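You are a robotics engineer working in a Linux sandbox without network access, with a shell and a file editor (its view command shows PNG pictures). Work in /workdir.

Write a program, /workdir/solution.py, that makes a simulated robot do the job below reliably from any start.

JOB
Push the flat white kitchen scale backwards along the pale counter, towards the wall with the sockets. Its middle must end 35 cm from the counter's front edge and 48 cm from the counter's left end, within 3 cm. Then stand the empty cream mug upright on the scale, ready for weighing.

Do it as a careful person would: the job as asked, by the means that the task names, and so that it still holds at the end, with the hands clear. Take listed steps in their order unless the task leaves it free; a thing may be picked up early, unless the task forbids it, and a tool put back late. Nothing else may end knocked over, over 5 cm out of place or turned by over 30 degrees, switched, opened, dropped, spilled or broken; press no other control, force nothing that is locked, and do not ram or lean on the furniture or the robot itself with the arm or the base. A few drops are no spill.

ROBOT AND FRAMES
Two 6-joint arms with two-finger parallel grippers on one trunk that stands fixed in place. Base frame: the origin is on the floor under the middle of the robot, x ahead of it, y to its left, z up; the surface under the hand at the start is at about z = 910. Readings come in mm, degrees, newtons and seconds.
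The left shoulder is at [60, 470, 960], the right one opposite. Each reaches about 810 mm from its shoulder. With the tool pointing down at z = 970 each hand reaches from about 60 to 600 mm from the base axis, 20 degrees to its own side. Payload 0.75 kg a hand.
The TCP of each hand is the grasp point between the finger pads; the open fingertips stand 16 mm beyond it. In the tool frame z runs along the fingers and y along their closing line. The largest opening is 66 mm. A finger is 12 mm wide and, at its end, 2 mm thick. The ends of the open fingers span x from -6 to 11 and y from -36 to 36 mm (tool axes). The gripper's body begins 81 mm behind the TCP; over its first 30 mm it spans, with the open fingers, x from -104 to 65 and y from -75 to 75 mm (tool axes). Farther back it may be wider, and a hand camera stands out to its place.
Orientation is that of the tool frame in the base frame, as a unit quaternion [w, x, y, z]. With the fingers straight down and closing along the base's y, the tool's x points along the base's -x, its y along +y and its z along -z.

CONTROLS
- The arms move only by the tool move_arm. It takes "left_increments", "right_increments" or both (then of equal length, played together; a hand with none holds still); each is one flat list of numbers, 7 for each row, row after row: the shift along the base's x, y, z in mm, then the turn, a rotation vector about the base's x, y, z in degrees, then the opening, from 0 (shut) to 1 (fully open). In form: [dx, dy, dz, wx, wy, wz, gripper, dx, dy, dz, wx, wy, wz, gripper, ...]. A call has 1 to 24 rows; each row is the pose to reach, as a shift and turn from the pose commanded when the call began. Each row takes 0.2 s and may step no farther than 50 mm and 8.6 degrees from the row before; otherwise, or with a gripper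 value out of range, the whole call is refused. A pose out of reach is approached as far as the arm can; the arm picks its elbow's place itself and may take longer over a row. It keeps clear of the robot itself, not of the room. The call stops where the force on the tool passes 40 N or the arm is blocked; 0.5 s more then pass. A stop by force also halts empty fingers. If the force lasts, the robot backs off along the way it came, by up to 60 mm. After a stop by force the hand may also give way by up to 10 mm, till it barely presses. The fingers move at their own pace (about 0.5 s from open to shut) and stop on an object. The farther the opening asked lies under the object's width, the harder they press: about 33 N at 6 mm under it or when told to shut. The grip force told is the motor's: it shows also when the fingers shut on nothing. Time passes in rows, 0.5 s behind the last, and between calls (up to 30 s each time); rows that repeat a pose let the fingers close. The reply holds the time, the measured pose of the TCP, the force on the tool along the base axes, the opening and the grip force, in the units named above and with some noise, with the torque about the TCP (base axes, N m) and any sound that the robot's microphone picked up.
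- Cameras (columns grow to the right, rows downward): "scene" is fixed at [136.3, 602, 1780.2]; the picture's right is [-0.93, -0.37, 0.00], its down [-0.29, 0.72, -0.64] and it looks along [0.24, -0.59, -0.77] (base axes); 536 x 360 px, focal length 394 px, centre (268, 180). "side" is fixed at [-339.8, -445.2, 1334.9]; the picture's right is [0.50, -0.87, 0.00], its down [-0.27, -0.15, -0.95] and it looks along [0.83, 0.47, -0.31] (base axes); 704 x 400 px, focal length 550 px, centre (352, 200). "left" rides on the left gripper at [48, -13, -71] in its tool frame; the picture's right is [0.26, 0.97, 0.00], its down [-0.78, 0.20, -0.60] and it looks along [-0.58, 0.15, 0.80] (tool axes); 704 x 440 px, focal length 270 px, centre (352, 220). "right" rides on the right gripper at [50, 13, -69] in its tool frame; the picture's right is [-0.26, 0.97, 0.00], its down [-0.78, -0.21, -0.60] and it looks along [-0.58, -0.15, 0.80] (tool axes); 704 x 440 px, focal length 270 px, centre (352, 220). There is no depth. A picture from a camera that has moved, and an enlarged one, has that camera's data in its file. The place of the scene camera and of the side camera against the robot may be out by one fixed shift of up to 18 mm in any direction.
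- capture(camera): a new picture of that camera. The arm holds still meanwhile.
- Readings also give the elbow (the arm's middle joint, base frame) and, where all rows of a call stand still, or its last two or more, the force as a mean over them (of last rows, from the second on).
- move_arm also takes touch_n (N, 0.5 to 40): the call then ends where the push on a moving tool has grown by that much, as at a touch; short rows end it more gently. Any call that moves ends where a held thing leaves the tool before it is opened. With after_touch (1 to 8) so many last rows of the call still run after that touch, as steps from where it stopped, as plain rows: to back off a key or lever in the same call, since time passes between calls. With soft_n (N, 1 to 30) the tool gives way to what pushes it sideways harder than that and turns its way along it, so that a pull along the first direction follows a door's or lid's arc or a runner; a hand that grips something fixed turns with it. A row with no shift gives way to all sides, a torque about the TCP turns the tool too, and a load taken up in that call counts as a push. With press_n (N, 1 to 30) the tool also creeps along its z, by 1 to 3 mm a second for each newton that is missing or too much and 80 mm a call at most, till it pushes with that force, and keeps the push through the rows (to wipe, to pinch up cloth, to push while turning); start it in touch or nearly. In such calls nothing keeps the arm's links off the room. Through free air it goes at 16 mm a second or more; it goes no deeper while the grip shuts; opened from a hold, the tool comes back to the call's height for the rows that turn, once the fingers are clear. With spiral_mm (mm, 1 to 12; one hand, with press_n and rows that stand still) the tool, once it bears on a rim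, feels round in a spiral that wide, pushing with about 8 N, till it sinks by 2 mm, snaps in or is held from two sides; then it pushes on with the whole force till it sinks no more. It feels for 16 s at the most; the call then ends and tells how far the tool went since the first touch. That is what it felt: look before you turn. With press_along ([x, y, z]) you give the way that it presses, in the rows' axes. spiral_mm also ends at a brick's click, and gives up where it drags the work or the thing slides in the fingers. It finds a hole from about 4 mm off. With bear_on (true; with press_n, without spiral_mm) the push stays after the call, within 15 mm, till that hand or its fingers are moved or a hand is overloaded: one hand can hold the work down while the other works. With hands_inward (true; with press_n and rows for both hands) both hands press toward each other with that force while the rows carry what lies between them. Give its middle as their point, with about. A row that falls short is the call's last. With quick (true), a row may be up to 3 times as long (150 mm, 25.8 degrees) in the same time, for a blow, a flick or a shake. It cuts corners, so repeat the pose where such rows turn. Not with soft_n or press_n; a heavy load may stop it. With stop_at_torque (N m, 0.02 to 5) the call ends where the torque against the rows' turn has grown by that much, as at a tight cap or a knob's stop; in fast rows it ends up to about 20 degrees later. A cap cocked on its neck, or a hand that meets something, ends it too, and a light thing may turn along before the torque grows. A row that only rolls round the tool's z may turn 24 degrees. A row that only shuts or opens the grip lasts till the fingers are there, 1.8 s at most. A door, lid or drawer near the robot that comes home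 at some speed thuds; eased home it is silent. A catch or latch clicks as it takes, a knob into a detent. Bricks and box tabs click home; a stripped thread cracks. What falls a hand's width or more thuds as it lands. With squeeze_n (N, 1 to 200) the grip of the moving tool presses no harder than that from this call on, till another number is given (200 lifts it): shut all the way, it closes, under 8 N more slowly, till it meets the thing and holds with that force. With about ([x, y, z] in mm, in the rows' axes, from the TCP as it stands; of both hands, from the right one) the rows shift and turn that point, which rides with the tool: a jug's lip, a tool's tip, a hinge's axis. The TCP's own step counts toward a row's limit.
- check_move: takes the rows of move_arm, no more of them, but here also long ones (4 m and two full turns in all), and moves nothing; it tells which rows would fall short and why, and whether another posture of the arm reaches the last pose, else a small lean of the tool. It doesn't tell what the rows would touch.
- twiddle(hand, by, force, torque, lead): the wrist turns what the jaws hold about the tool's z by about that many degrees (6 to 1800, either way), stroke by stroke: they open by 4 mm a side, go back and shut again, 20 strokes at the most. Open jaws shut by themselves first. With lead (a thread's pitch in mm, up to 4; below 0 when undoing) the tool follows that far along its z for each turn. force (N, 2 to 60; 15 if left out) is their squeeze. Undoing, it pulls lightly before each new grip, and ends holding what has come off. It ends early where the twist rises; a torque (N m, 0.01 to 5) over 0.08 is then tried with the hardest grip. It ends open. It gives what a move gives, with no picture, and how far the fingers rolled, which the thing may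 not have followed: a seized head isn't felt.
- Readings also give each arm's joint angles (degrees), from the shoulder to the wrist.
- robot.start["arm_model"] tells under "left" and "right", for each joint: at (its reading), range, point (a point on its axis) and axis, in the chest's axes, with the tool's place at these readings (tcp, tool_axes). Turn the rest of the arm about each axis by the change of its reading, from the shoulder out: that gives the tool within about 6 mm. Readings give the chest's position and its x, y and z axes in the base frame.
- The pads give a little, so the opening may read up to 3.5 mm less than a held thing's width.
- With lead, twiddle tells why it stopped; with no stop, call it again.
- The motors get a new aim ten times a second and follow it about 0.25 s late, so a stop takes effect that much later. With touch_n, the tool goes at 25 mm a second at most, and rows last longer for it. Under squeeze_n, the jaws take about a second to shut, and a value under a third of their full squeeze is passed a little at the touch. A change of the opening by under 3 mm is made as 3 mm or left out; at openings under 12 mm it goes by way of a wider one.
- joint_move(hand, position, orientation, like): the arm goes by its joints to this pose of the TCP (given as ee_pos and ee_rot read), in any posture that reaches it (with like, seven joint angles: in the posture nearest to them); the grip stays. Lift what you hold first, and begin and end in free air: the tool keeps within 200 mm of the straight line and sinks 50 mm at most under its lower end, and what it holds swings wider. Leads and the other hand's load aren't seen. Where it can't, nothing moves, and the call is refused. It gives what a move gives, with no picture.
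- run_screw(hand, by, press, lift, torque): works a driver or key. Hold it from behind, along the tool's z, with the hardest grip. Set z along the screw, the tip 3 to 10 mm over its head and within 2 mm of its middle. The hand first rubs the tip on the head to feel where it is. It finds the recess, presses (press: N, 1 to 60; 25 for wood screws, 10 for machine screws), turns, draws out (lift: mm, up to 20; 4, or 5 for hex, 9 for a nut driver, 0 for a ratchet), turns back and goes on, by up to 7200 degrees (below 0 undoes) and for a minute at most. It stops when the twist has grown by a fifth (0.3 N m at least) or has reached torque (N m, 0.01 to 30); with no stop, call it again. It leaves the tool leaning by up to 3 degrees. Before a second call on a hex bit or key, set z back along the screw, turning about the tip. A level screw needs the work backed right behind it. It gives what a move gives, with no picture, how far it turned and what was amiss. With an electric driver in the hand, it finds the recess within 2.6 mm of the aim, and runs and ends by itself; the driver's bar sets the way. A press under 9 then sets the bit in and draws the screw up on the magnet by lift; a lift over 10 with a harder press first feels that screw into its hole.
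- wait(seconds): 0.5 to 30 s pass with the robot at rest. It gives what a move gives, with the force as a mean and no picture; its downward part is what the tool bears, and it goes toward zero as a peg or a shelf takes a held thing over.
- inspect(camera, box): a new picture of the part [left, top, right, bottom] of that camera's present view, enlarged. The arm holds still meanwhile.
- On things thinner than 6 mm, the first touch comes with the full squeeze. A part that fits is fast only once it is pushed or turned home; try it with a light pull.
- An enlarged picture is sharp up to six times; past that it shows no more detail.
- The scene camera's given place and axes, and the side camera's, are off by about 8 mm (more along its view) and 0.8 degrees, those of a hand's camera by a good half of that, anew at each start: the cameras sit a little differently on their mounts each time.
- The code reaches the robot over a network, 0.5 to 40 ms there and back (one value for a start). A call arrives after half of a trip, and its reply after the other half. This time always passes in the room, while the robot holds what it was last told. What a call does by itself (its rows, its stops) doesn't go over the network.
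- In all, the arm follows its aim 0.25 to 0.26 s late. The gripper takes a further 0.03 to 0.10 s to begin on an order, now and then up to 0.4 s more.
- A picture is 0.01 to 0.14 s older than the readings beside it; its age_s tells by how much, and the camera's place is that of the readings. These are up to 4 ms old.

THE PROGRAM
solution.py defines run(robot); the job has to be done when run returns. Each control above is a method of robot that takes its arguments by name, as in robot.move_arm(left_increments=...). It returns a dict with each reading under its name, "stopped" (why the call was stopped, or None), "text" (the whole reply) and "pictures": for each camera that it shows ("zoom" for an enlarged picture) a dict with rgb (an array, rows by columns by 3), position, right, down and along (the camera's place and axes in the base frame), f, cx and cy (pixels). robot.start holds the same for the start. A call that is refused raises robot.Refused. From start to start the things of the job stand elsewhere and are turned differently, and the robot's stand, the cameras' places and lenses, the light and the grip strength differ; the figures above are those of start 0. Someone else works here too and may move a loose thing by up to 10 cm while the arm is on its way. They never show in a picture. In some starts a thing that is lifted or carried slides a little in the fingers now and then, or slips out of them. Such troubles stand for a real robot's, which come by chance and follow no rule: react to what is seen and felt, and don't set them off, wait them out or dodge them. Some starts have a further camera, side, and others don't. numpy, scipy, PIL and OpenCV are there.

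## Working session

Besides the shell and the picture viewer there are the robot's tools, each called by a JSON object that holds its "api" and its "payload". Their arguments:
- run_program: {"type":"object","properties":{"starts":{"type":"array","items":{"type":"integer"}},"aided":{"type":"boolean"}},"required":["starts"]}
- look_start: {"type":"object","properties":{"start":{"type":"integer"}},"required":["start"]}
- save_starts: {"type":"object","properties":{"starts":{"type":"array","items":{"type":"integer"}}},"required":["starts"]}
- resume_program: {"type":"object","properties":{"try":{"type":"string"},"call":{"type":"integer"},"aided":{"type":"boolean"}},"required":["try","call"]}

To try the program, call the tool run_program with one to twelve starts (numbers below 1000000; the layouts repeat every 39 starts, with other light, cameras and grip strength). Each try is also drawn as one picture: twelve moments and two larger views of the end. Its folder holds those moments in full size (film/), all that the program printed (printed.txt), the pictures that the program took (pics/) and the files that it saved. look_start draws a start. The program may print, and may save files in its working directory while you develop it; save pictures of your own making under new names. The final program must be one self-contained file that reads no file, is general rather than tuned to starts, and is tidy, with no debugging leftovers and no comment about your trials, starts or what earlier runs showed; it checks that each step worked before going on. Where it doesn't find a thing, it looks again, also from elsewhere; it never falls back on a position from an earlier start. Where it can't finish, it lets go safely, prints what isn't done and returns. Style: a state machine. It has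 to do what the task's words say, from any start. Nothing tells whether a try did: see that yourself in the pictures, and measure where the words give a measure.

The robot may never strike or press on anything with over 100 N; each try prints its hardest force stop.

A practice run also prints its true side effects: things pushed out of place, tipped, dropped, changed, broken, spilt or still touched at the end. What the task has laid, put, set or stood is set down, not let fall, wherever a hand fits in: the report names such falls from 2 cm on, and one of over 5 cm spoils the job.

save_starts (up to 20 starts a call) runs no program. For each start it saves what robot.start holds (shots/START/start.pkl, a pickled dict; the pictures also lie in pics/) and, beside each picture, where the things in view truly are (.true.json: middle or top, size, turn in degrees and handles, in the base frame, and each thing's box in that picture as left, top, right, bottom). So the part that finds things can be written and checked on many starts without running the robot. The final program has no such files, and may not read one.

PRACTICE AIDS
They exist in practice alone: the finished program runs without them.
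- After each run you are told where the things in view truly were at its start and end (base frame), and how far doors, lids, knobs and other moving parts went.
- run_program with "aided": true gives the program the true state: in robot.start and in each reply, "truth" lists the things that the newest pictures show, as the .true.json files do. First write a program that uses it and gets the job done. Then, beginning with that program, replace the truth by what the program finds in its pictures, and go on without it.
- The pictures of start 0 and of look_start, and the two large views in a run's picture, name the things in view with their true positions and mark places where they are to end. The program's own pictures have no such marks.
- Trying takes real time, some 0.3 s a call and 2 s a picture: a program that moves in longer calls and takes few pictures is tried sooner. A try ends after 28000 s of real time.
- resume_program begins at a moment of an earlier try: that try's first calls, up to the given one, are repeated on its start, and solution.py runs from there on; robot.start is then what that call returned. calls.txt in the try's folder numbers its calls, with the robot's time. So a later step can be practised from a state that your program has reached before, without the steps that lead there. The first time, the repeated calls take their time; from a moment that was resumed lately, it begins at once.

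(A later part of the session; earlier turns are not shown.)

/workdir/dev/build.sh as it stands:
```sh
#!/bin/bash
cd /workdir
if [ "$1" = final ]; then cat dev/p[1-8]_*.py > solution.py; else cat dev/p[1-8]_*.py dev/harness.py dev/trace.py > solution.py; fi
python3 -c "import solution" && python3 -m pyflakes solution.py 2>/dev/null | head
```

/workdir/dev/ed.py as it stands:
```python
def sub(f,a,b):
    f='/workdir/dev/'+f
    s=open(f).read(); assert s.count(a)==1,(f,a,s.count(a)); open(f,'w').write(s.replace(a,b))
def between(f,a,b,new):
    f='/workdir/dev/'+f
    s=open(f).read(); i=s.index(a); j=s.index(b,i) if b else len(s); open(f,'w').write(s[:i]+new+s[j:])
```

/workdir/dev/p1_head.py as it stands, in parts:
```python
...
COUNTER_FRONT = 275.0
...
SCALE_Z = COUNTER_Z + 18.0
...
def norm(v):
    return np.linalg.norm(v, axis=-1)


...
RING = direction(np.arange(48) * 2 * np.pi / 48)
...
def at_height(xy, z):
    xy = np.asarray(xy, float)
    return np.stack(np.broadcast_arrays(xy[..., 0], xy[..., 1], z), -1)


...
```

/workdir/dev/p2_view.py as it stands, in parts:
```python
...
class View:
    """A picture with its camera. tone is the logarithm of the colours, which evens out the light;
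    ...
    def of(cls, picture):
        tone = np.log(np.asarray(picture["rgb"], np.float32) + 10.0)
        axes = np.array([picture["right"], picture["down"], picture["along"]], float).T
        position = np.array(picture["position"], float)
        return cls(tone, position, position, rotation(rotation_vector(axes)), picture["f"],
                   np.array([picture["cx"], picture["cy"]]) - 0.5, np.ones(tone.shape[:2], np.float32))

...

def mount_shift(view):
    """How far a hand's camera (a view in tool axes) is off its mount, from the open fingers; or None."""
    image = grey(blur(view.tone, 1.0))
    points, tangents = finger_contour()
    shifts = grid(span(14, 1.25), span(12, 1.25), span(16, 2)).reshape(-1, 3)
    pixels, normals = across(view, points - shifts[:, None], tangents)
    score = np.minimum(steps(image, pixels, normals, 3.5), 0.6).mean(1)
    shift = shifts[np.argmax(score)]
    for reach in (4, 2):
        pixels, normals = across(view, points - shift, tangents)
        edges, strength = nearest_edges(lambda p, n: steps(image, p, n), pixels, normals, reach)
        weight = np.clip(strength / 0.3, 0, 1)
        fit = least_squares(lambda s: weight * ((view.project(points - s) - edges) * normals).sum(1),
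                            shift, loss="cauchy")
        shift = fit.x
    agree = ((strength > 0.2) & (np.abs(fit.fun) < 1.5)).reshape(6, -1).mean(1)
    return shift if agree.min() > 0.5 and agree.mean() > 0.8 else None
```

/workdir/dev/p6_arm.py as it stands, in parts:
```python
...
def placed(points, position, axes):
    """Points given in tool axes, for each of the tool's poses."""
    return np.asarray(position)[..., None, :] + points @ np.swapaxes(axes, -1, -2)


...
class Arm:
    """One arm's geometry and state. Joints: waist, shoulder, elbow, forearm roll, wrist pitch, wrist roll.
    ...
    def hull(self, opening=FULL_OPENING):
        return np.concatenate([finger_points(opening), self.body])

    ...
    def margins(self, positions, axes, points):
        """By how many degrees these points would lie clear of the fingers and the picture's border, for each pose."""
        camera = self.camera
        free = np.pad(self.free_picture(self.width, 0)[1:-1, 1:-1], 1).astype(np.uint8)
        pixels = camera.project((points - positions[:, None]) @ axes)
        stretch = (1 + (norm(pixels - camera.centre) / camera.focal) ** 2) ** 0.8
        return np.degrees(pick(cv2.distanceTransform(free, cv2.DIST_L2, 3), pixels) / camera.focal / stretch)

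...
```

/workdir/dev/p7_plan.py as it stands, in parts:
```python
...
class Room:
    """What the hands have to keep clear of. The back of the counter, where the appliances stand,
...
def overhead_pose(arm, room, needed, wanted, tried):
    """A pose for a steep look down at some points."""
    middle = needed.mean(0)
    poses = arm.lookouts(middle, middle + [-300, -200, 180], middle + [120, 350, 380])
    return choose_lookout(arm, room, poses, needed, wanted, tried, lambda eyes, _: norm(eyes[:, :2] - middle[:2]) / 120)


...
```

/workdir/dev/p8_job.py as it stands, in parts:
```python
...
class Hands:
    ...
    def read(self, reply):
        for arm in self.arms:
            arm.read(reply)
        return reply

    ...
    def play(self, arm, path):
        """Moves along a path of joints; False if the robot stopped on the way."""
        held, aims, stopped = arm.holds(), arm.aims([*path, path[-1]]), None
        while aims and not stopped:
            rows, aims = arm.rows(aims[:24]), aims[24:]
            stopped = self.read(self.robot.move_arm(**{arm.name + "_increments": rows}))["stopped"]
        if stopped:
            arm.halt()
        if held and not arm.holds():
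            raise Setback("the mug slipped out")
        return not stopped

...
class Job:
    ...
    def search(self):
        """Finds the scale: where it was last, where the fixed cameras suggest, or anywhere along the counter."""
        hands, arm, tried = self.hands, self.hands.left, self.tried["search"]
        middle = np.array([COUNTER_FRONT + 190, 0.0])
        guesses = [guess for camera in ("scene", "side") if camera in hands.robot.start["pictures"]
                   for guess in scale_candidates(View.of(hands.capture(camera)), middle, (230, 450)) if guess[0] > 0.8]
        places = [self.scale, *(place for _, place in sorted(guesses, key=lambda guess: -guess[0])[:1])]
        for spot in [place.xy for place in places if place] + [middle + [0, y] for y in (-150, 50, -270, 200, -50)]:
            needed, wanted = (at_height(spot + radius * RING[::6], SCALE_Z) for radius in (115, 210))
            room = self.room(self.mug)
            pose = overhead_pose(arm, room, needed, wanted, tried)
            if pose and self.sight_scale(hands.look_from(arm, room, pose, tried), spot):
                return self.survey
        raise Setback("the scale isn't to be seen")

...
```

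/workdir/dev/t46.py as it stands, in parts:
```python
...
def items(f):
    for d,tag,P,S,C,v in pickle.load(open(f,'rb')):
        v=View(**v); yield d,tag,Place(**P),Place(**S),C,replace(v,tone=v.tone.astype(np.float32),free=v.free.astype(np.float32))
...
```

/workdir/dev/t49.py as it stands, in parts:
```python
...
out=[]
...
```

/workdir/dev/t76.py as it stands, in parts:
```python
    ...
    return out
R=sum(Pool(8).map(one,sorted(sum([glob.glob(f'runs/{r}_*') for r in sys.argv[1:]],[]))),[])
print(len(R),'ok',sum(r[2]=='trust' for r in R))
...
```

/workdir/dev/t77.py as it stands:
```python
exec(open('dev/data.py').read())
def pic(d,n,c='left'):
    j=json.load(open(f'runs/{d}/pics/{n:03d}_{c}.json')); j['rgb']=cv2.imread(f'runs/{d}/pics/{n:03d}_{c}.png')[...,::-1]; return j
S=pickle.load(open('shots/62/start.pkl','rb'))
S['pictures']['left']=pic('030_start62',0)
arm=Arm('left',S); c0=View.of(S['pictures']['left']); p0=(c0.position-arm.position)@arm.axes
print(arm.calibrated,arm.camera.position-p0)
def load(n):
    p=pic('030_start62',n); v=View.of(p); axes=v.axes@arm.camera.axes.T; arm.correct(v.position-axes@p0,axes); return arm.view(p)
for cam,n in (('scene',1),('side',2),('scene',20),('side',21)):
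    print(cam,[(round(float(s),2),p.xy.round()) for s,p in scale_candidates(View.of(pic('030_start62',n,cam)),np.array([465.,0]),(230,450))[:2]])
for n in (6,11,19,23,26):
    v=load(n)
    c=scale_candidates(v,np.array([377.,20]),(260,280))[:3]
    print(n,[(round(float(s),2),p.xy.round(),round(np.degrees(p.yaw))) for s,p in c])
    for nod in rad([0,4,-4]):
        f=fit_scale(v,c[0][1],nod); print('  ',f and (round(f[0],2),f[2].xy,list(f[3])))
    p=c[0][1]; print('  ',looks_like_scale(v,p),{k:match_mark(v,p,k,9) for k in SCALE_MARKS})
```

```bash
cd /workdir && cat > dev/t78.py <<'EOF'
exec(open('dev/t77.py').read().split('for cam,n')[0])
src=open('dev/p2_view.py').read(); i=src.index('def mount_shift'); exec(src[i:].replace('return shift if agree.min() > 0.5 and agree.mean() > 0.8 else None','return shift,agree,score.max()'))
for d in ('020_start29','020_start21','030_start62'):
    for f in sorted(glob.glob(f'runs/{d}/pics/*_left.png'))[:8]:
        v=View.of(pic(d,int(f[-12:-9]))); print(d,f[-12:-9],v.focal,*mount_shift(replace(arm.camera,tone=v.tone,focal=v.focal,position=p0)))
EOF
python3 dev/t78.py
```

```text
False [0. 0. 0.]
020_start29 000 270.2 [-3.  -0.8 -2.6] [0.1 1.  0.7 0.9 1.  1. ] 0.53600854
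020_start29 006 270.2 [-2.6 -0.8 -2.2] [0.9 1.  1.  0.  1.  1. ] 0.5170047
020_start29 008 270.2 [-2.8 -0.9 -2.3] [0.7 1.  1.  0.  1.  1. ] 0.45886046
020_start29 011 270.2 [-2.6 -0.8 -2.3] [0.9 1.  1.  0.  0.9 0.8] 0.5035355
020_start29 013 270.2 [  4.8  -7.8 -15.4] [0.3 1.  1.  0.  0.8 0.4] 0.46808827
020_start29 016 270.2 [-2.6 -0.8 -2.2] [0.7 1.  1.  0.1 1.  1. ] 0.44124067
020_start29 020 270.2 [-3.2 -0.8 -2.5] [0.  1.  0.3 0.4 1.  1. ] 0.44056857
020_start29 023 270.2 [  2.4   2.  -16.7] [0.3 1.  0.2 0.9 1.  1. ] 0.45783678
020_start21 000 270.2 [ 1.9 -2.1 -0.6] [1.  0.7 0.4 0.7 1.  1. ] 0.52709013
020_start21 006 270.2 [ 2.2 -2.2 -0.3] [1. 1. 1. 0. 1. 1.] 0.51124555
020_start21 009 270.2 [ 1.6 -2.2 -0.9] [0. 1. 1. 1. 1. 1.] 0.42936352
020_start21 011 270.2 [  6.7  -0.1 -11.9] [0.3 0.9 0.4 0.9 1.  1. ] 0.5039349
020_start21 049 270.2 [ 1.8 -2.1 -0.2] [0.7 1.  1.  0.2 0.  1. ] 0.44808823
020_start21 053 270.2 [ 2.  -2.2 -0.5] [1.  1.  0.7 0.6 1.  1. ] 0.5686923
020_start21 055 270.2 [ 2.  -2.1 -0.4] [1. 1. 1. 0. 1. 1.] 0.5680188
020_start21 057 270.2 [ 0.6 -2.4 -8.8] [0.1 0.  0.9 0.3 0.  0.9] 0.36975002
030_start62 000 270.2 [-5.3 -2.1  3.8] [0.4 1.  0.6 1.  1.  1. ] 0.47140104
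030_start62 006 270.2 [-5.2 -2.   3.6] [0. 1. 1. 1. 1. 1.] 0.48723418
030_start62 009 270.2 [-5.4 -2.1  3.9] [0.8 1.  1.  0.2 1.  1. ] 0.4627566
030_start62 011 270.2 [-5.3 -2.1  3.8] [0.4 1.  1.  0.8 1.  1. ] 0.48588717
030_start62 014 270.2 [-4.8 -2.1  6.5] [0.2 0.  1.  0.  0.  0.7] 0.3231898
030_start62 016 270.2 [-5.4 -2.2  3.7] [1. 1. 1. 1. 1. 1.] 0.5670364
030_start62 019 270.2 [-2.4 -5.9 -3.3] [1.  1.  1.  0.1 0.7 0. ] 0.45750403
030_start62 023 270.2 [-5.4 -2.2  3.7] [1.  1.  1.  0.6 1.  1. ] 0.54147553
```

```bash
cd /workdir && cat > dev/t78.py <<'EOF'
exec(open('dev/t77.py').read().split('for cam,n')[0])
from multiprocessing import Pool
cv2.setNumThreads(1)
src=open('dev/p2_view.py').read(); i=src.index('def mount_shift'); exec(src[i:].replace('return shift if agree.min() > 0.5 and agree.mean() > 0.8 else None','return shift,agree'))
CAM={}
for c in ('left','right'):
    a=Arm(c,S); CAM[c]=replace(a.camera,position=(View.of(S['pictures'][c]).position-a.position)@a.axes)
def one(a):
    d,c=a; out=[]
    for f in sorted(glob.glob(f'runs/{d}/pics/*_{c}.png'))[:14]:
        v=View.of(pic(d,int(f[-len(c)-8:-len(c)-5]),c)); out.append(mount_shift(replace(CAM[c],tone=v.tone,focal=v.focal)))
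    return out
D=[(d[5:],c) for r in '013 014 015 016 017 018 019 020 030'.split() for d in sorted(glob.glob(f'runs/{r}_*')) for c in('left','right')]
R=Pool(8).map(one,D); pickle.dump((D,R),open('v/mount.pkl','wb'))
EOF
time python3 dev/t78.py; cat > dev/t79.py <<'EOF'
import pickle,numpy as np
np.set_printoptions(precision=1,suppress=True)
D,R=pickle.load(open('v/mount.pkl','rb'))
rules={'strict':lambda a:a.min()>.5 and a.mean()>.8,'five.65':lambda a:np.sort(a)[1]>.65 and a.mean()>.75,'five.75':lambda a:np.sort(a)[1]>.75,'five.85':lambda a:np.sort(a)[1]>.85}
for k,rule in rules.items():
    err=[];first=[]
    for d,r in zip(D,R):
        good=[s for s,a in r if rules['five.65'](a)]
        if len(good)>=3:
            t=np.median(good,0); err+=[np.linalg.norm(s-t) for s,a in r if rule(a)]
        first.append(next((i for i,(s,a) in enumerate(r) if rule(a)),99 if len(r)>3 else 0))
    err=np.array(err); first=np.array(first); print(k,len(err),np.percentile(err,[50,95,99,100]),(err>2.5).sum(),'late',(first>1).sum(),(first>3).sum(),(first==99).sum(),len(first))
EOF
python3 dev/t79.py
```

```text
False [0. 0. 0.]Traceback (most recent call last):
  File "/workdir/dev/t78.py", line 7, in <module>
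    a=Arm(c,S); CAM[c]=replace(a.camera,position=(View.of(S['pictures'][c]).position-a.position)@a.axes)
  File "<string>", line 745, in __init__
  File "<string>", line 765, in view
ValueError: setting an array element with a sequence. The requested array has an inhomogeneous shape after 1 dimensions. The detected shape was (2,) + inhomogeneous part.

real	0m0.879s
user	0m0.671s
sys	0m0.134s
Traceback (most recent call last):
  File "/workdir/dev/t79.py", line 3, in <module>
    D,R=pickle.load(open('v/mount.pkl','rb'))
                    ~~~~^^^^^^^^^^^^^^^^^^^^
FileNotFoundError: [Errno 2] No such file or directory: 'v/mount.pkl'
```

```bash
cd /workdir && python3 - <<'EOF'
L=open('dev/t78.py').read().split('\n')
l=L.pop(3); L.insert(6,l); open('dev/t78.py','w').write('\n'.join(L))
EOF
time python3 dev/t78.py; python3 dev/t79.py
```

```text
False [0. 0. 0.]
strict 1156 [0.1 0.2 0.3 0.7] 0 late 25 22 12 162
five.65 1517 [0.1 0.3 0.6 5.9] 2 late 0 0 0 162
five.75 1435 [0.1 0.3 0.5 5.9] 1 late 2 1 0 162
five.85 1231 [0.1 0.2 0.4 0.9] 0 late 9 5 1 162
real	1m37.327s
user	2m34.700s
sys	0m29.104s
```

```bash
cd /workdir && cat > /tmp/e3.py <<'EOF'
import sys; sys.path.insert(0,'/workdir/dev')
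from ed import *
sub('p2_view.py','agree.min() > 0.5 and agree.mean() > 0.8','np.sort(agree)[1] > 0.65 and agree.mean() > 0.75')
sub('p2_view.py','''from the open fingers; or None."""''','''from the open fingers; or None.

    One of their six edges may be lost against something dark."""''')
sub('p8_job.py','''        for spot in [place.xy for place in places if place] + [middle + [0, y] for y in (-150, 50, -270, 200, -50)]:
''','''        sweep = [np.array([COUNTER_FRONT + 110, y]) for y in (-170, 30, -290, 180, -70)]
        for spot in 2 * [place.xy for place in places if place] + sweep:
''')
EOF
python3 /tmp/e3.py && dev/build.sh final && cat > dev/t80.py <<'EOF'
exec(open('dev/t77.py').read().split('for cam,n')[0])
tried=[]
for y in (-170, 30, -290, 180, -70):
    spot=np.array([COUNTER_FRONT+110,y]); needed, wanted = (at_height(spot + radius * RING[::6], SCALE_Z) for radius in (115, 210))
    p=overhead_pose(arm,Room(),needed,wanted,tried); tried.append(p[0]+p[1]@arm.camera.position); print(y,p[0],arm.margins(p[0][None],p[1][None],needed)[0], placed(arm.hull(),*p).min(0))
EOF
python3 dev/t80.py
```

```text
False [0. 0. 0.]
-170 [ 349.7   35.5 1158. ] [21.3 17.   7.9  7.8 18.4 11.3  9.7 13.6] [ 329.3    0.3 1122.7]
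30 [ 237.8   93.6 1224.7] [12.3 21.8 15.3  6.9  8.4 17.7  8.3  6.8] [ 175.3   57.6 1193.1]
-290 [ 323.7  -89.4 1081.2] [22.4 16.4  7.   9.3 19.1 10.8  9.6 14.6] [ 292.8 -122.  1042.9]
180 [ 391.2  158.4 1222.2] [ 6.1 12.3  8.6 12.3  6.9  8.3 17.6  9. ] [ 307.6  139.  1196.5]
-70 [ 237.8   -6.4 1224.7] [12.3 21.8 15.3  6.9  8.4 17.7  8.3  6.8] [ 175.3  -42.4 1193.1]
```

{"api": "run_program", "payload": {"starts": [101,107,99,201,202,203]}}

```text
start 101: the program ran to its end; ended at 254 s after 161 calls; force stops 0; side effects: none; picture: runs/032_start101/film.png
truly, at the start (base frame, mm): kitchen scale middle [377.0, 20.0, 919.0], turned -90.0 degrees; tea counter worktop top [579.0, -100.0, 910.0], turned -90.0 degrees; mug middle [346.0, 246.0, 957.0], turned 61.0 degrees; kitchen scale tare button middle [291.0, -35.0, 929.0], slid to -0.0 (shut 0.0, open 2.0); teaspoon middle [370.0, -150.0, 917.0], turned 90.0 degrees; mug middle [430.0, 432.0, 957.0], turned 90.0 degrees; dial middle [380.0, -320.0, 958.0], turned to 0.0 degrees (shut 0.0, open 355.0); electric cooking pot heat dial middle [553.0, -160.0, 962.0], turned to 210.0 degrees (shut 210.0, open 0.0); kitchen timer middle [380.0, -320.0, 927.0], turned -90.0 degrees; kettle switch middle [573.0, 433.0, 948.0], turned to 0.0 degrees (shut 0.0, open 14.0); top tea counter drawer middle [516.0, 338.0, 787.0], slid to 0.0 (shut 0.0, open 475.0); kettle lid middle [671.0, 485.0, 1125.0], turned to -0.0 degrees (shut 0.0, open 82.0); electric cooking pot lid middle [683.0, -160.0, 1125.0], turned -90.0 degrees; kettle middle [670.0, 457.0, 1024.0], turned -90.0 degrees; electric cooking pot middle [683.0, -160.0, 1005.0], turned -90.0 degrees
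truly, at the end (base frame, mm): kitchen scale middle [626.0, 166.0, 919.0], turned -94.0 degrees; tea counter worktop top [579.0, -100.0, 910.0], turned -90.0 degrees; mug middle [635.0, 170.0, 975.0], turned 50.0 degrees; mug middle [430.0, 432.0, 957.0], turned 90.0 degrees; dial middle [380.0, -320.0, 958.0], turned to 0.0 degrees (shut 0.0, open 355.0); kitchen timer middle [380.0, -320.0, 927.0], turned -90.0 degrees; induction plate heat dial middle [429.0, -660.0, 947.0], turned to 210.0 degrees (shut 210.0, open 0.0); kettle switch middle [573.0, 433.0, 948.0], turned to 0.0 degrees (shut 0.0, open 14.0); kettle lid middle [671.0, 485.0, 1125.0], turned to -0.0 degrees (shut 0.0, open 82.0); induction plate middle [605.0, -580.0, 942.0], turned -90.0 degrees; kettle middle [670.0, 457.0, 1024.0], turned -90.0 degrees; teaspoon middle [370.0, -150.0, 917.0], turned 90.0 degrees
truly, parts that move: kitchen scale tare button slides from 0 (shut) to 2 (open) mm: -0 at the start, -0 to -0 on the way, -0 at the end; dial turns from 0 (shut) to 355 (open) degrees: 0 at the start, 0 to 0 on the way, 0 at the end; electric cooking pot heat dial turns from 210 (shut) to 0 (open) degrees: 210 at the start, 210 to 210 on the way, 210 at the end; kettle switch turns from 0 (shut) to 14 (open) degrees: 0 at the start, 0 to 0 on the way, 0 at the end; top tea counter drawer slides from 0 (shut) to 475 (open) mm: 0 at the start, 0 to 0 on the way, 0 at the end; kettle lid turns from 0 (shut) to 82 (open) degrees: -0 at the start, -0 to -0 on the way, -0 at the end; induction plate heat dial turns from 210 (shut) to 0 (open) degrees: 210 at the start, 210 to 210 on the way, 210 at the end; left tea counter cupboard door turns from 0 (shut) to 94 (open) degrees: 0 at the start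, 0 to 0 on the way, 0 at the end
survey: the counter's corner isn't to be made out
Done.

start 107: the program ran to its end; ended at 233 s after 169 calls; force stops 0; side effects: none; picture: runs/032_start107/film.png
truly, at the start (base frame, mm): kitchen scale middle [365.0, -132.0, 919.0], turned -90.0 degrees; tea counter worktop top [579.0, -450.0, 910.0], turned -90.0 degrees; mug middle [434.0, 57.0, 957.0], turned -143.0 degrees; kitchen scale tare button middle [279.0, -187.0, 929.0], slid to -0.0 (shut 0.0, open 2.0); mug middle [394.0, 218.0, 957.0], turned 90.0 degrees; teaspoon middle [370.0, -500.0, 917.0], turned 90.0 degrees; kettle switch middle [573.0, 83.0, 948.0], turned to 0.0 degrees (shut 0.0, open 14.0); electric cooking pot heat dial middle [553.0, -510.0, 962.0], turned to 210.0 degrees (shut 210.0, open 0.0); kettle lid middle [671.0, 135.0, 1125.0], turned to -0.0 degrees (shut 0.0, open 82.0); top tea counter drawer middle [516.0, -12.0, 787.0], slid to 0.0 (shut 0.0, open 475.0); kettle middle [670.0, 107.0, 1024.0], turned -90.0 degrees; electric cooking pot lid middle [683.0, -510.0, 1125.0], turned -90.0 degrees; kettle base middle [670.0, 138.0, 921.0], turned -90.0 degrees; dial middle [380.0, -670.0, 958.0], turned to 0.0 degrees (shut 0.0, open 355.0)
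truly, at the end (base frame, mm): kitchen scale middle [627.0, -169.0, 919.0], turned -87.0 degrees; tea counter worktop top [579.0, -450.0, 910.0], turned -90.0 degrees; mug middle [622.0, -166.0, 975.0], turned -168.0 degrees; teaspoon middle [370.0, -500.0, 917.0], turned 90.0 degrees; dial middle [380.0, -670.0, 958.0], turned to 0.0 degrees (shut 0.0, open 355.0); kitchen timer middle [380.0, -670.0, 927.0], turned -90.0 degrees; electric cooking pot heat dial middle [553.0, -510.0, 962.0], turned to 210.0 degrees (shut 210.0, open 0.0); mug middle [394.0, 218.0, 957.0], turned 90.0 degrees; electric cooking pot lid middle [683.0, -510.0, 1125.0], turned -90.0 degrees; kitchen scale tare button middle [544.0, -228.0, 929.0], slid to -0.0 (shut 0.0, open 2.0); electric cooking pot middle [683.0, -510.0, 1005.0], turned -90.0 degrees
truly, parts that move: kitchen scale tare button slides from 0 (shut) to 2 (open) mm: -0 at the start, -0 to -0 on the way, -0 at the end; kettle switch turns from 0 (shut) to 14 (open) degrees: 0 at the start, 0 to 0 on the way, 0 at the end; electric cooking pot heat dial turns from 210 (shut) to 0 (open) degrees: 210 at the start, 210 to 210 on the way, 210 at the end; kettle lid turns from 0 (shut) to 82 (open) degrees: -0 at the start, -0 to -0 on the way, -0 at the end; top tea counter drawer slides from 0 (shut) to 475 (open) mm: 0 at the start, 0 to 0 on the way, 0 at the end; dial turns from 0 (shut) to 355 (open) degrees: 0 at the start, 0 to 0 on the way, 0 at the end; second tea counter drawer slides from 0 (shut) to 475 (open) mm: 0 at the start, 0 to 0 on the way, 0 at the end
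pick_up: the right hand doesn't get to its place
Done.

start 99: the program ran to its end; ended at 227 s after 136 calls; force stops 2, the hardest at 40 N; side effects: none; picture: runs/032_start99/film.png
truly, at the start (base frame, mm): kitchen scale middle [525.0, 53.0, 919.0], turned -90.0 degrees; tea counter worktop top [579.0, -200.0, 910.0], turned -90.0 degrees; mug middle [398.0, 256.0, 957.0], turned -15.0 degrees; kitchen scale tare button middle [439.0, -2.0, 929.0], slid to -0.0 (shut 0.0, open 2.0); teaspoon middle [370.0, -250.0, 917.0], turned 90.0 degrees; mug middle [430.0, 381.0, 957.0], turned 90.0 degrees; kettle switch middle [573.0, 333.0, 948.0], turned to 0.0 degrees (shut 0.0, open 14.0); electric cooking pot heat dial middle [553.0, -260.0, 962.0], turned to 210.0 degrees (shut 210.0, open 0.0); dial middle [380.0, -420.0, 958.0], turned to 0.0 degrees (shut 0.0, open 355.0); kitchen timer middle [380.0, -420.0, 927.0], turned -90.0 degrees; kettle lid middle [670.0, 385.0, 1125.0], turned to -0.0 degrees (shut 0.0, open 82.0); top tea counter drawer middle [516.0, 238.0, 787.0], slid to 0.0 (shut 0.0, open 475.0); kettle middle [670.0, 357.0, 1024.0], turned -90.0 degrees; electric cooking pot lid middle [683.0, -260.0, 1125.0], turned -90.0 degrees
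truly, at the end (base frame, mm): kitchen scale middle [623.0, 64.0, 919.0], turned -90.0 degrees; tea counter worktop top [579.0, -200.0, 910.0], turned -90.0 degrees; mug middle [654.0, 50.0, 975.0], turned -68.0 degrees; dial middle [380.0, -420.0, 958.0], turned to 0.0 degrees (shut 0.0, open 355.0); kitchen timer middle [380.0, -420.0, 927.0], turned -90.0 degrees; mug middle [430.0, 381.0, 957.0], turned 90.0 degrees; teaspoon middle [370.0, -250.0, 917.0], turned 90.0 degrees; induction plate heat dial middle [429.0, -760.0, 947.0], turned to 210.0 degrees (shut 210.0, open 0.0); kettle switch middle [573.0, 333.0, 948.0], turned to 0.0 degrees (shut 0.0, open 14.0); kettle lid middle [670.0, 385.0, 1125.0], turned to -0.0 degrees (shut 0.0, open 82.0); electric cooking pot heat dial middle [553.0, -260.0, 962.0], turned to 210.0 degrees (shut 210.0, open 0.0); kettle middle [670.0, 357.0, 1024.0], turned -90.0 degrees; induction plate middle [605.0, -680.0, 942.0], turned -90.0 degrees
truly, parts that move: kitchen scale tare button slides from 0 (shut) to 2 (open) mm: -0 at the start, -0 to -0 on the way, -0 at the end; kettle switch turns from 0 (shut) to 14 (open) degrees: 0 at the start, 0 to 0 on the way, 0 at the end; electric cooking pot heat dial turns from 210 (shut) to 0 (open) degrees: 210 at the start, 210 to 210 on the way, 210 at the end; dial turns from 0 (shut) to 355 (open) degrees: 0 at the start, 0 to 0 on the way, 0 at the end; kettle lid turns from 0 (shut) to 82 (open) degrees: -0 at the start, -0 to -0 on the way, -0 at the end; top tea counter drawer slides from 0 (shut) to 475 (open) mm: 0 at the start, 0 to 0 on the way, 0 at the end; induction plate heat dial turns from 210 (shut) to 0 (open) degrees: 210 at the start, 210 to 210 on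 the way, 210 at the end; second tea counter drawer slides from 0 (shut) to 475 (open) mm: 0 at the start, 0 to 0 on the way, 0 at the end
feel_height: the scale isn't before the fingers
Done.

start 201: the program ran to its end; ended at 191 s after 135 calls; force stops 0; side effects: none; picture: runs/032_start201/film.png
truly, at the start (base frame, mm): kitchen scale middle [451.0, -201.0, 919.0], turned -90.0 degrees; tea counter worktop top [579.0, -400.0, 910.0], turned -90.0 degrees; mug middle [350.0, -38.0, 957.0], turned -8.0 degrees; kitchen scale tare button middle [365.0, -256.0, 929.0], slid to -0.0 (shut 0.0, open 2.0); teaspoon middle [370.0, -450.0, 917.0], turned 90.0 degrees; electric cooking pot heat dial middle [553.0, -460.0, 962.0], turned to 210.0 degrees (shut 210.0, open 0.0); dial middle [380.0, -620.0, 958.0], turned to 0.0 degrees (shut 0.0, open 355.0); kitchen timer middle [380.0, -620.0, 927.0], turned -90.0 degrees; electric cooking pot lid middle [683.0, -460.0, 1125.0], turned -90.0 degrees; mug middle [430.0, 154.0, 957.0], turned 90.0 degrees; electric cooking pot middle [683.0, -460.0, 1005.0], turned -90.0 degrees; kettle lid middle [671.0, 185.0, 1125.0], turned to -0.0 degrees (shut 0.0, open 82.0); kettle switch middle [573.0, 133.0, 948.0], turned to 0.0 degrees (shut 0.0, open 14.0); kettle middle [670.0, 157.0, 1024.0], turned -90.0 degrees; kettle base middle [670.0, 188.0, 921.0], turned -90.0 degrees
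truly, at the end (base frame, mm): kitchen scale middle [629.0, -142.0, 919.0], turned -100.0 degrees; tea counter worktop top [579.0, -400.0, 910.0], turned -90.0 degrees; mug middle [663.0, -173.0, 975.0], turned -42.0 degrees; teaspoon middle [370.0, -450.0, 917.0], turned 90.0 degrees; dial middle [380.0, -620.0, 958.0], turned to 0.0 degrees (shut 0.0, open 355.0); kitchen timer middle [380.0, -620.0, 927.0], turned -90.0 degrees; electric cooking pot heat dial middle [553.0, -460.0, 962.0], turned to 210.0 degrees (shut 210.0, open 0.0); electric cooking pot lid middle [683.0, -460.0, 1125.0], turned -90.0 degrees; mug middle [430.0, 154.0, 957.0], turned 90.0 degrees; electric cooking pot middle [683.0, -460.0, 1005.0], turned -90.0 degrees
truly, parts that move: kitchen scale tare button slides from 0 (shut) to 2 (open) mm: -0 at the start, -0 to -0 on the way, -0 at the end; electric cooking pot heat dial turns from 210 (shut) to 0 (open) degrees: 210 at the start, 210 to 210 on the way, 210 at the end; dial turns from 0 (shut) to 355 (open) degrees: 0 at the start, 0 to 0 on the way, 0 at the end; kettle lid turns from 0 (shut) to 82 (open) degrees: -0 at the start, -0 to -0 on the way, -0 at the end; kettle switch turns from 0 (shut) to 14 (open) degrees: 0 at the start, 0 to 0 on the way, 0 at the end; top tea counter drawer slides from 0 (shut) to 475 (open) mm: 0 at the start, 0 to 0 on the way, 0 at the end; left tea counter cupboard door turns from 0 (shut) to 94 (open) degrees: 0 at the start, 0 to 0 on the way, 0 at the end; second tea counter drawer slides from 0 (shut) to 475 (open) mm: 0 at the start, 0 to 0 on the way, 0 at the end
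push: the scale isn't before the fingers
Done.

start 202: the program ran to its end; ended at 207 s after 152 calls; force stops 0; side effects: none; picture: runs/032_start202/film.png
truly, at the start (base frame, mm): kitchen scale middle [425.0, -230.0, 919.0], turned -90.0 degrees; tea counter worktop top [579.0, -400.0, 910.0], turned -90.0 degrees; mug middle [337.0, 61.0, 957.0], turned -69.0 degrees; teaspoon middle [370.0, -450.0, 917.0], turned 90.0 degrees; kitchen scale tare button middle [339.0, -285.0, 929.0], slid to -0.0 (shut 0.0, open 2.0); electric cooking pot heat dial middle [553.0, -460.0, 962.0], turned to 210.0 degrees (shut 210.0, open 0.0); mug middle [356.0, 268.0, 957.0], turned 90.0 degrees; dial middle [380.0, -620.0, 958.0], turned to 0.0 degrees (shut 0.0, open 355.0); kitchen timer middle [380.0, -620.0, 927.0], turned -90.0 degrees; electric cooking pot lid middle [683.0, -460.0, 1125.0], turned -90.0 degrees; electric cooking pot middle [683.0, -460.0, 1005.0], turned -90.0 degrees; kettle lid middle [671.0, 185.0, 1125.0], turned to -0.0 degrees (shut 0.0, open 82.0); kettle switch middle [573.0, 133.0, 948.0], turned to 0.0 degrees (shut 0.0, open 14.0); kettle middle [670.0, 157.0, 1024.0], turned -90.0 degrees; kettle base middle [670.0, 188.0, 921.0], turned -90.0 degrees
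truly, at the end (base frame, mm): kitchen scale middle [624.0, -129.0, 919.0], turned -92.0 degrees; tea counter worktop top [579.0, -400.0, 910.0], turned -90.0 degrees; mug middle [632.0, -143.0, 975.0], turned -54.0 degrees; dial middle [380.0, -620.0, 958.0], turned to 0.0 degrees (shut 0.0, open 355.0); teaspoon middle [370.0, -450.0, 917.0], turned 90.0 degrees; kitchen timer middle [380.0, -620.0, 927.0], turned -90.0 degrees; mug middle [356.0, 268.0, 957.0], turned 90.0 degrees; electric cooking pot heat dial middle [553.0, -460.0, 962.0], turned to 210.0 degrees (shut 210.0, open 0.0); electric cooking pot lid middle [683.0, -460.0, 1125.0], turned -90.0 degrees; electric cooking pot middle [683.0, -460.0, 1005.0], turned -90.0 degrees
truly, parts that move: kitchen scale tare button slides from 0 (shut) to 2 (open) mm: -0 at the start, -0 to -0 on the way, -0 at the end; electric cooking pot heat dial turns from 210 (shut) to 0 (open) degrees: 210 at the start, 210 to 210 on the way, 210 at the end; dial turns from 0 (shut) to 355 (open) degrees: 0 at the start, 0 to 0 on the way, 0 at the end; kettle lid turns from 0 (shut) to 82 (open) degrees: -0 at the start, -0 to -0 on the way, -0 at the end; kettle switch turns from 0 (shut) to 14 (open) degrees: 0 at the start, 0 to 0 on the way, 0 at the end; top tea counter drawer slides from 0 (shut) to 475 (open) mm: 0 at the start, 0 to 0 on the way, 0 at the end; second tea counter drawer slides from 0 (shut) to 475 (open) mm: 0 at the start, 0 to 0 on the way, 0 at the end; left tea counter cupboard door turns from 0 (shut) to 94 (open) degrees: 0 at the start, 0 to 0 on the way, 0 at the end
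Done.

start 203: the program ran to its end; ended at 219 s after 157 calls; force stops 0; side effects: none; picture: runs/032_start203/film.png
truly, at the start (base frame, mm): kitchen scale middle [370.0, -79.0, 919.0], turned -90.0 degrees; tea counter worktop top [579.0, -400.0, 910.0], turned -90.0 degrees; mug middle [474.0, 132.0, 957.0], turned 148.0 degrees; kitchen scale tare button middle [284.0, -134.0, 929.0], slid to -0.0 (shut 0.0, open 2.0); mug middle [430.0, 296.0, 957.0], turned 90.0 degrees; teaspoon middle [370.0, -450.0, 917.0], turned 90.0 degrees; kettle switch middle [573.0, 133.0, 948.0], turned to 0.0 degrees (shut 0.0, open 14.0); electric cooking pot heat dial middle [553.0, -460.0, 962.0], turned to 210.0 degrees (shut 210.0, open 0.0); kettle lid middle [671.0, 185.0, 1125.0], turned to -0.0 degrees (shut 0.0, open 82.0); top tea counter drawer middle [516.0, 38.0, 787.0], slid to 0.0 (shut 0.0, open 475.0); kettle middle [670.0, 157.0, 1024.0], turned -90.0 degrees
truly, at the end (base frame, mm): kitchen scale middle [626.0, -124.0, 919.0], turned -89.0 degrees; tea counter worktop top [579.0, -400.0, 910.0], turned -90.0 degrees; mug middle [643.0, -116.0, 975.0], turned 96.0 degrees; dial middle [380.0, -620.0, 958.0], turned to 0.0 degrees (shut 0.0, open 355.0); teaspoon middle [370.0, -450.0, 917.0], turned 90.0 degrees; kitchen timer middle [380.0, -620.0, 927.0], turned -90.0 degrees; mug middle [430.0, 296.0, 957.0], turned 90.0 degrees; electric cooking pot heat dial middle [553.0, -460.0, 962.0], turned to 210.0 degrees (shut 210.0, open 0.0); electric cooking pot lid middle [683.0, -460.0, 1125.0], turned -90.0 degrees; electric cooking pot middle [683.0, -460.0, 1005.0], turned -90.0 degrees
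truly, parts that move: kitchen scale tare button slides from 0 (shut) to 2 (open) mm: -0 at the start, -0 to -0 on the way, -0 at the end; kettle switch turns from 0 (shut) to 14 (open) degrees: 0 at the start, 0 to 0 on the way, 0 at the end; electric cooking pot heat dial turns from 210 (shut) to 0 (open) degrees: 210 at the start, 210 to 210 on the way, 210 at the end; kettle lid turns from 0 (shut) to 82 (open) degrees: -0 at the start, -0 to -0 on the way, -0 at the end; top tea counter drawer slides from 0 (shut) to 475 (open) mm: 0 at the start, 0 to 0 on the way, 0 at the end; dial turns from 0 (shut) to 355 (open) degrees: 0 at the start, 0 to 0 on the way, 0 at the end; second tea counter drawer slides from 0 (shut) to 475 (open) mm: 0 at the start, 0 to 0 on the way, 0 at the end
Done.
```

```bash
cd /workdir && ls runs/032_start101/pics | grep png | tr '\n' ' ' | sed 's/.png//g' | cut -c1-700; echo; ls runs/032_start107/pics | grep png | tr '\n' ' ' | sed 's/.png//g; s/_left/l/g; s/_right/r/g'; python3 - <<'EOF'
import cv2,numpy as np,glob
fs=sorted(glob.glob('runs/032_start101/pics/*_left.png'))[1:13]
ims=[cv2.putText(cv2.imread(f),f[-12:-9],(4,30),0,1,(0,255,255),2) for f in fs]
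im=np.vstack([np.hstack(ims[i:i+3]) for i in range(0,12,3)])
cv2.imwrite('v/a.png',cv2.resize(im,None,fx=.66,fy=.66,interpolation=cv2.INTER_AREA))
EOF
```

```text
000_left 000_right 000_scene 000_side 001_scene 002_side 006_left 009_left 011_left 018_right 020_right 022_right 030_right 033_right 036_right 038_right 041_right 043_right 045_right 047_right 050_right 052_right 054_right 064_left 069_left 071_left 074_left 082_left 084_left 088_left 090_left 092_left 094_left 097_left 099_left 105_left 108_left 110_left 113_left 115_left 118_left 124_left 129_left 131_left 134_left 137_left 139_left 143_left 146_left 148_left 150_left 152_left 154_left 157_left 159_left 161_left 163_left 177_left 179_left 181_left 184_left 186_left 188_left 

000l 000r 000_scene 000_side 001_scene 002_side 006l 008l 011l 016r 019r 021r 031r 033r 036r 039r 041r 043r 045r 053l 058r 061r 063r 072r 074r 078r 080r 082r 085r 087r 095l 100r 102r 105r 114r 116r 119r 121r 124r 126r 133l 138r 140r 151l 156r 158r 162r 166r 168r 170r 172r 174r 176r 179r 181r 183r 197l 
```

View /workdir/v/a.png

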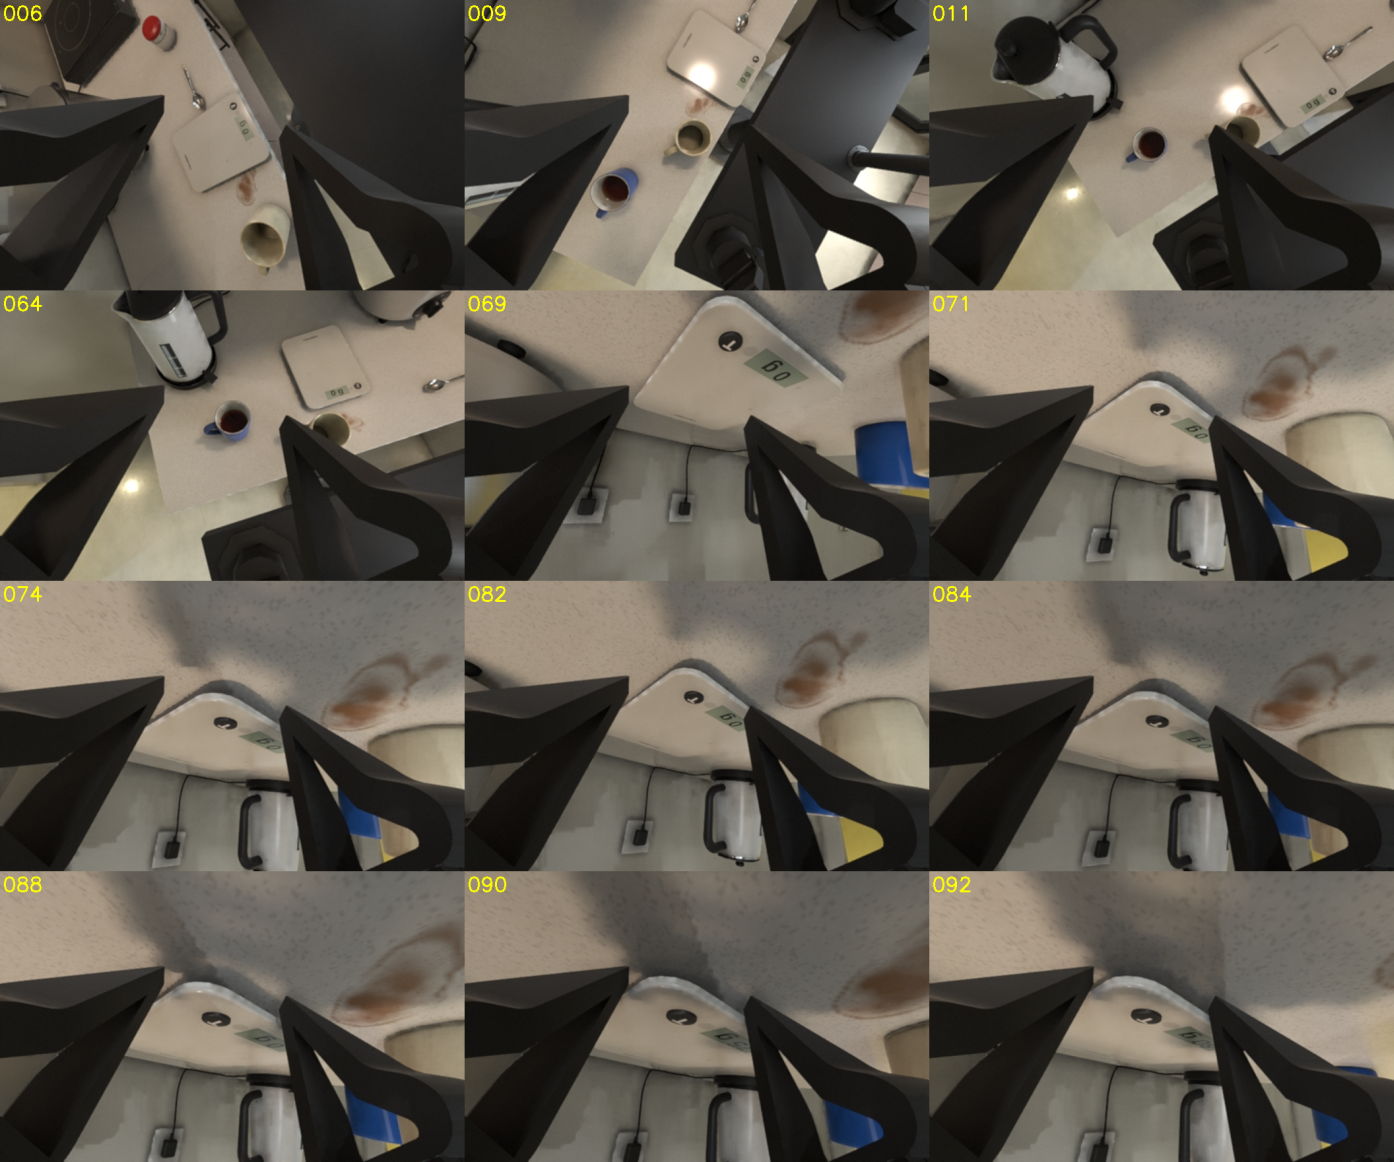

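```bash
cd /workdir && python3 - <<'EOF'
import cv2,numpy as np,glob
fs=[f'runs/032_start101/pics/{n}_left.png' for n in (105,108,110,113,115,118)]+[glob.glob(f'runs/032_start107/pics/{n}_*t.png')[0] for n in (133,138,140,151,156,158)]
ims=[cv2.putText(cv2.imread(f),f.split('/')[-1][:5],(4,30),0,1,(0,255,255),2) for f in fs]
im=np.vstack([np.hstack(ims[i:i+3]) for i in range(0,12,3)])
cv2.imwrite('v/a.png',cv2.resize(im,None,fx=.66,fy=.66,interpolation=cv2.INTER_AREA))
EOF
sed -n '112,132p' runs/032_start107/calls.txt | tr '\n' ';'; echo;  sed -n '88,150p' runs/032_start101/calls.txt | sed 's/move_arm/m/; s/capture/C/; s/ s / /' | tr '\n' ';'
```

```text
112 146.9 s capture;113 153.0 s move_arm;114 157.5 s move_arm;115 158.4 s move_arm;116 158.4 s capture;117 159.8 s move_arm;118 159.8 s capture;119 161.6 s move_arm;120 162.5 s move_arm;121 163.4 s move_arm;122 164.7 s move_arm;123 166.4 s move_arm;124 168.2 s move_arm;125 172.8 s move_arm;126 177.3 s move_arm;127 177.3 s capture;128 182.3 s move_arm;129 186.8 s move_arm;130 187.7 s move_arm;131 187.7 s capture;132 189.1 s move_arm;
88 115.2 C;89 119.4 m;90 119.4 C;91 123.0 m;92 123.0 C;93 127.9 m;94 127.9 C;95 132.8 m;96 132.9 C;97 136.4 m;98 136.5 C;99 143.8 m;100 149.2 m;101 153.2 m;102 153.2 C;103 160.3 m;104 165.6 m;105 169.8 m;106 169.8 C;107 174.2 m;108 174.2 C;109 178.8 m;110 178.8 C;111 184.7 m;112 185.6 m;113 185.7 C;114 187.1 m;115 187.1 C;116 188.9 m;117 190.6 m;118 190.7 C;119 192.0 m;120 192.9 m;121 193.0 C;122 194.3 m;123 194.3 C;124 195.7 m;125 195.7 C;126 197.1 m;127 197.1 C;128 198.4 m;129 198.5 C;130 199.8 m;131 199.8 C;132 201.2 m;133 201.2 C;134 202.5 m;135 202.6 C;136 203.9 m;137 203.9 C;138 205.1 m;139 206.0 m;140 207.2 m;141 208.3 m;142 209.4 m;143 210.4 m;144 211.9 m;145 213.6 m;146 216.2 m;147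 221.6 m;148 224.1 m;149 224.1 C;150 228.6 m;
```

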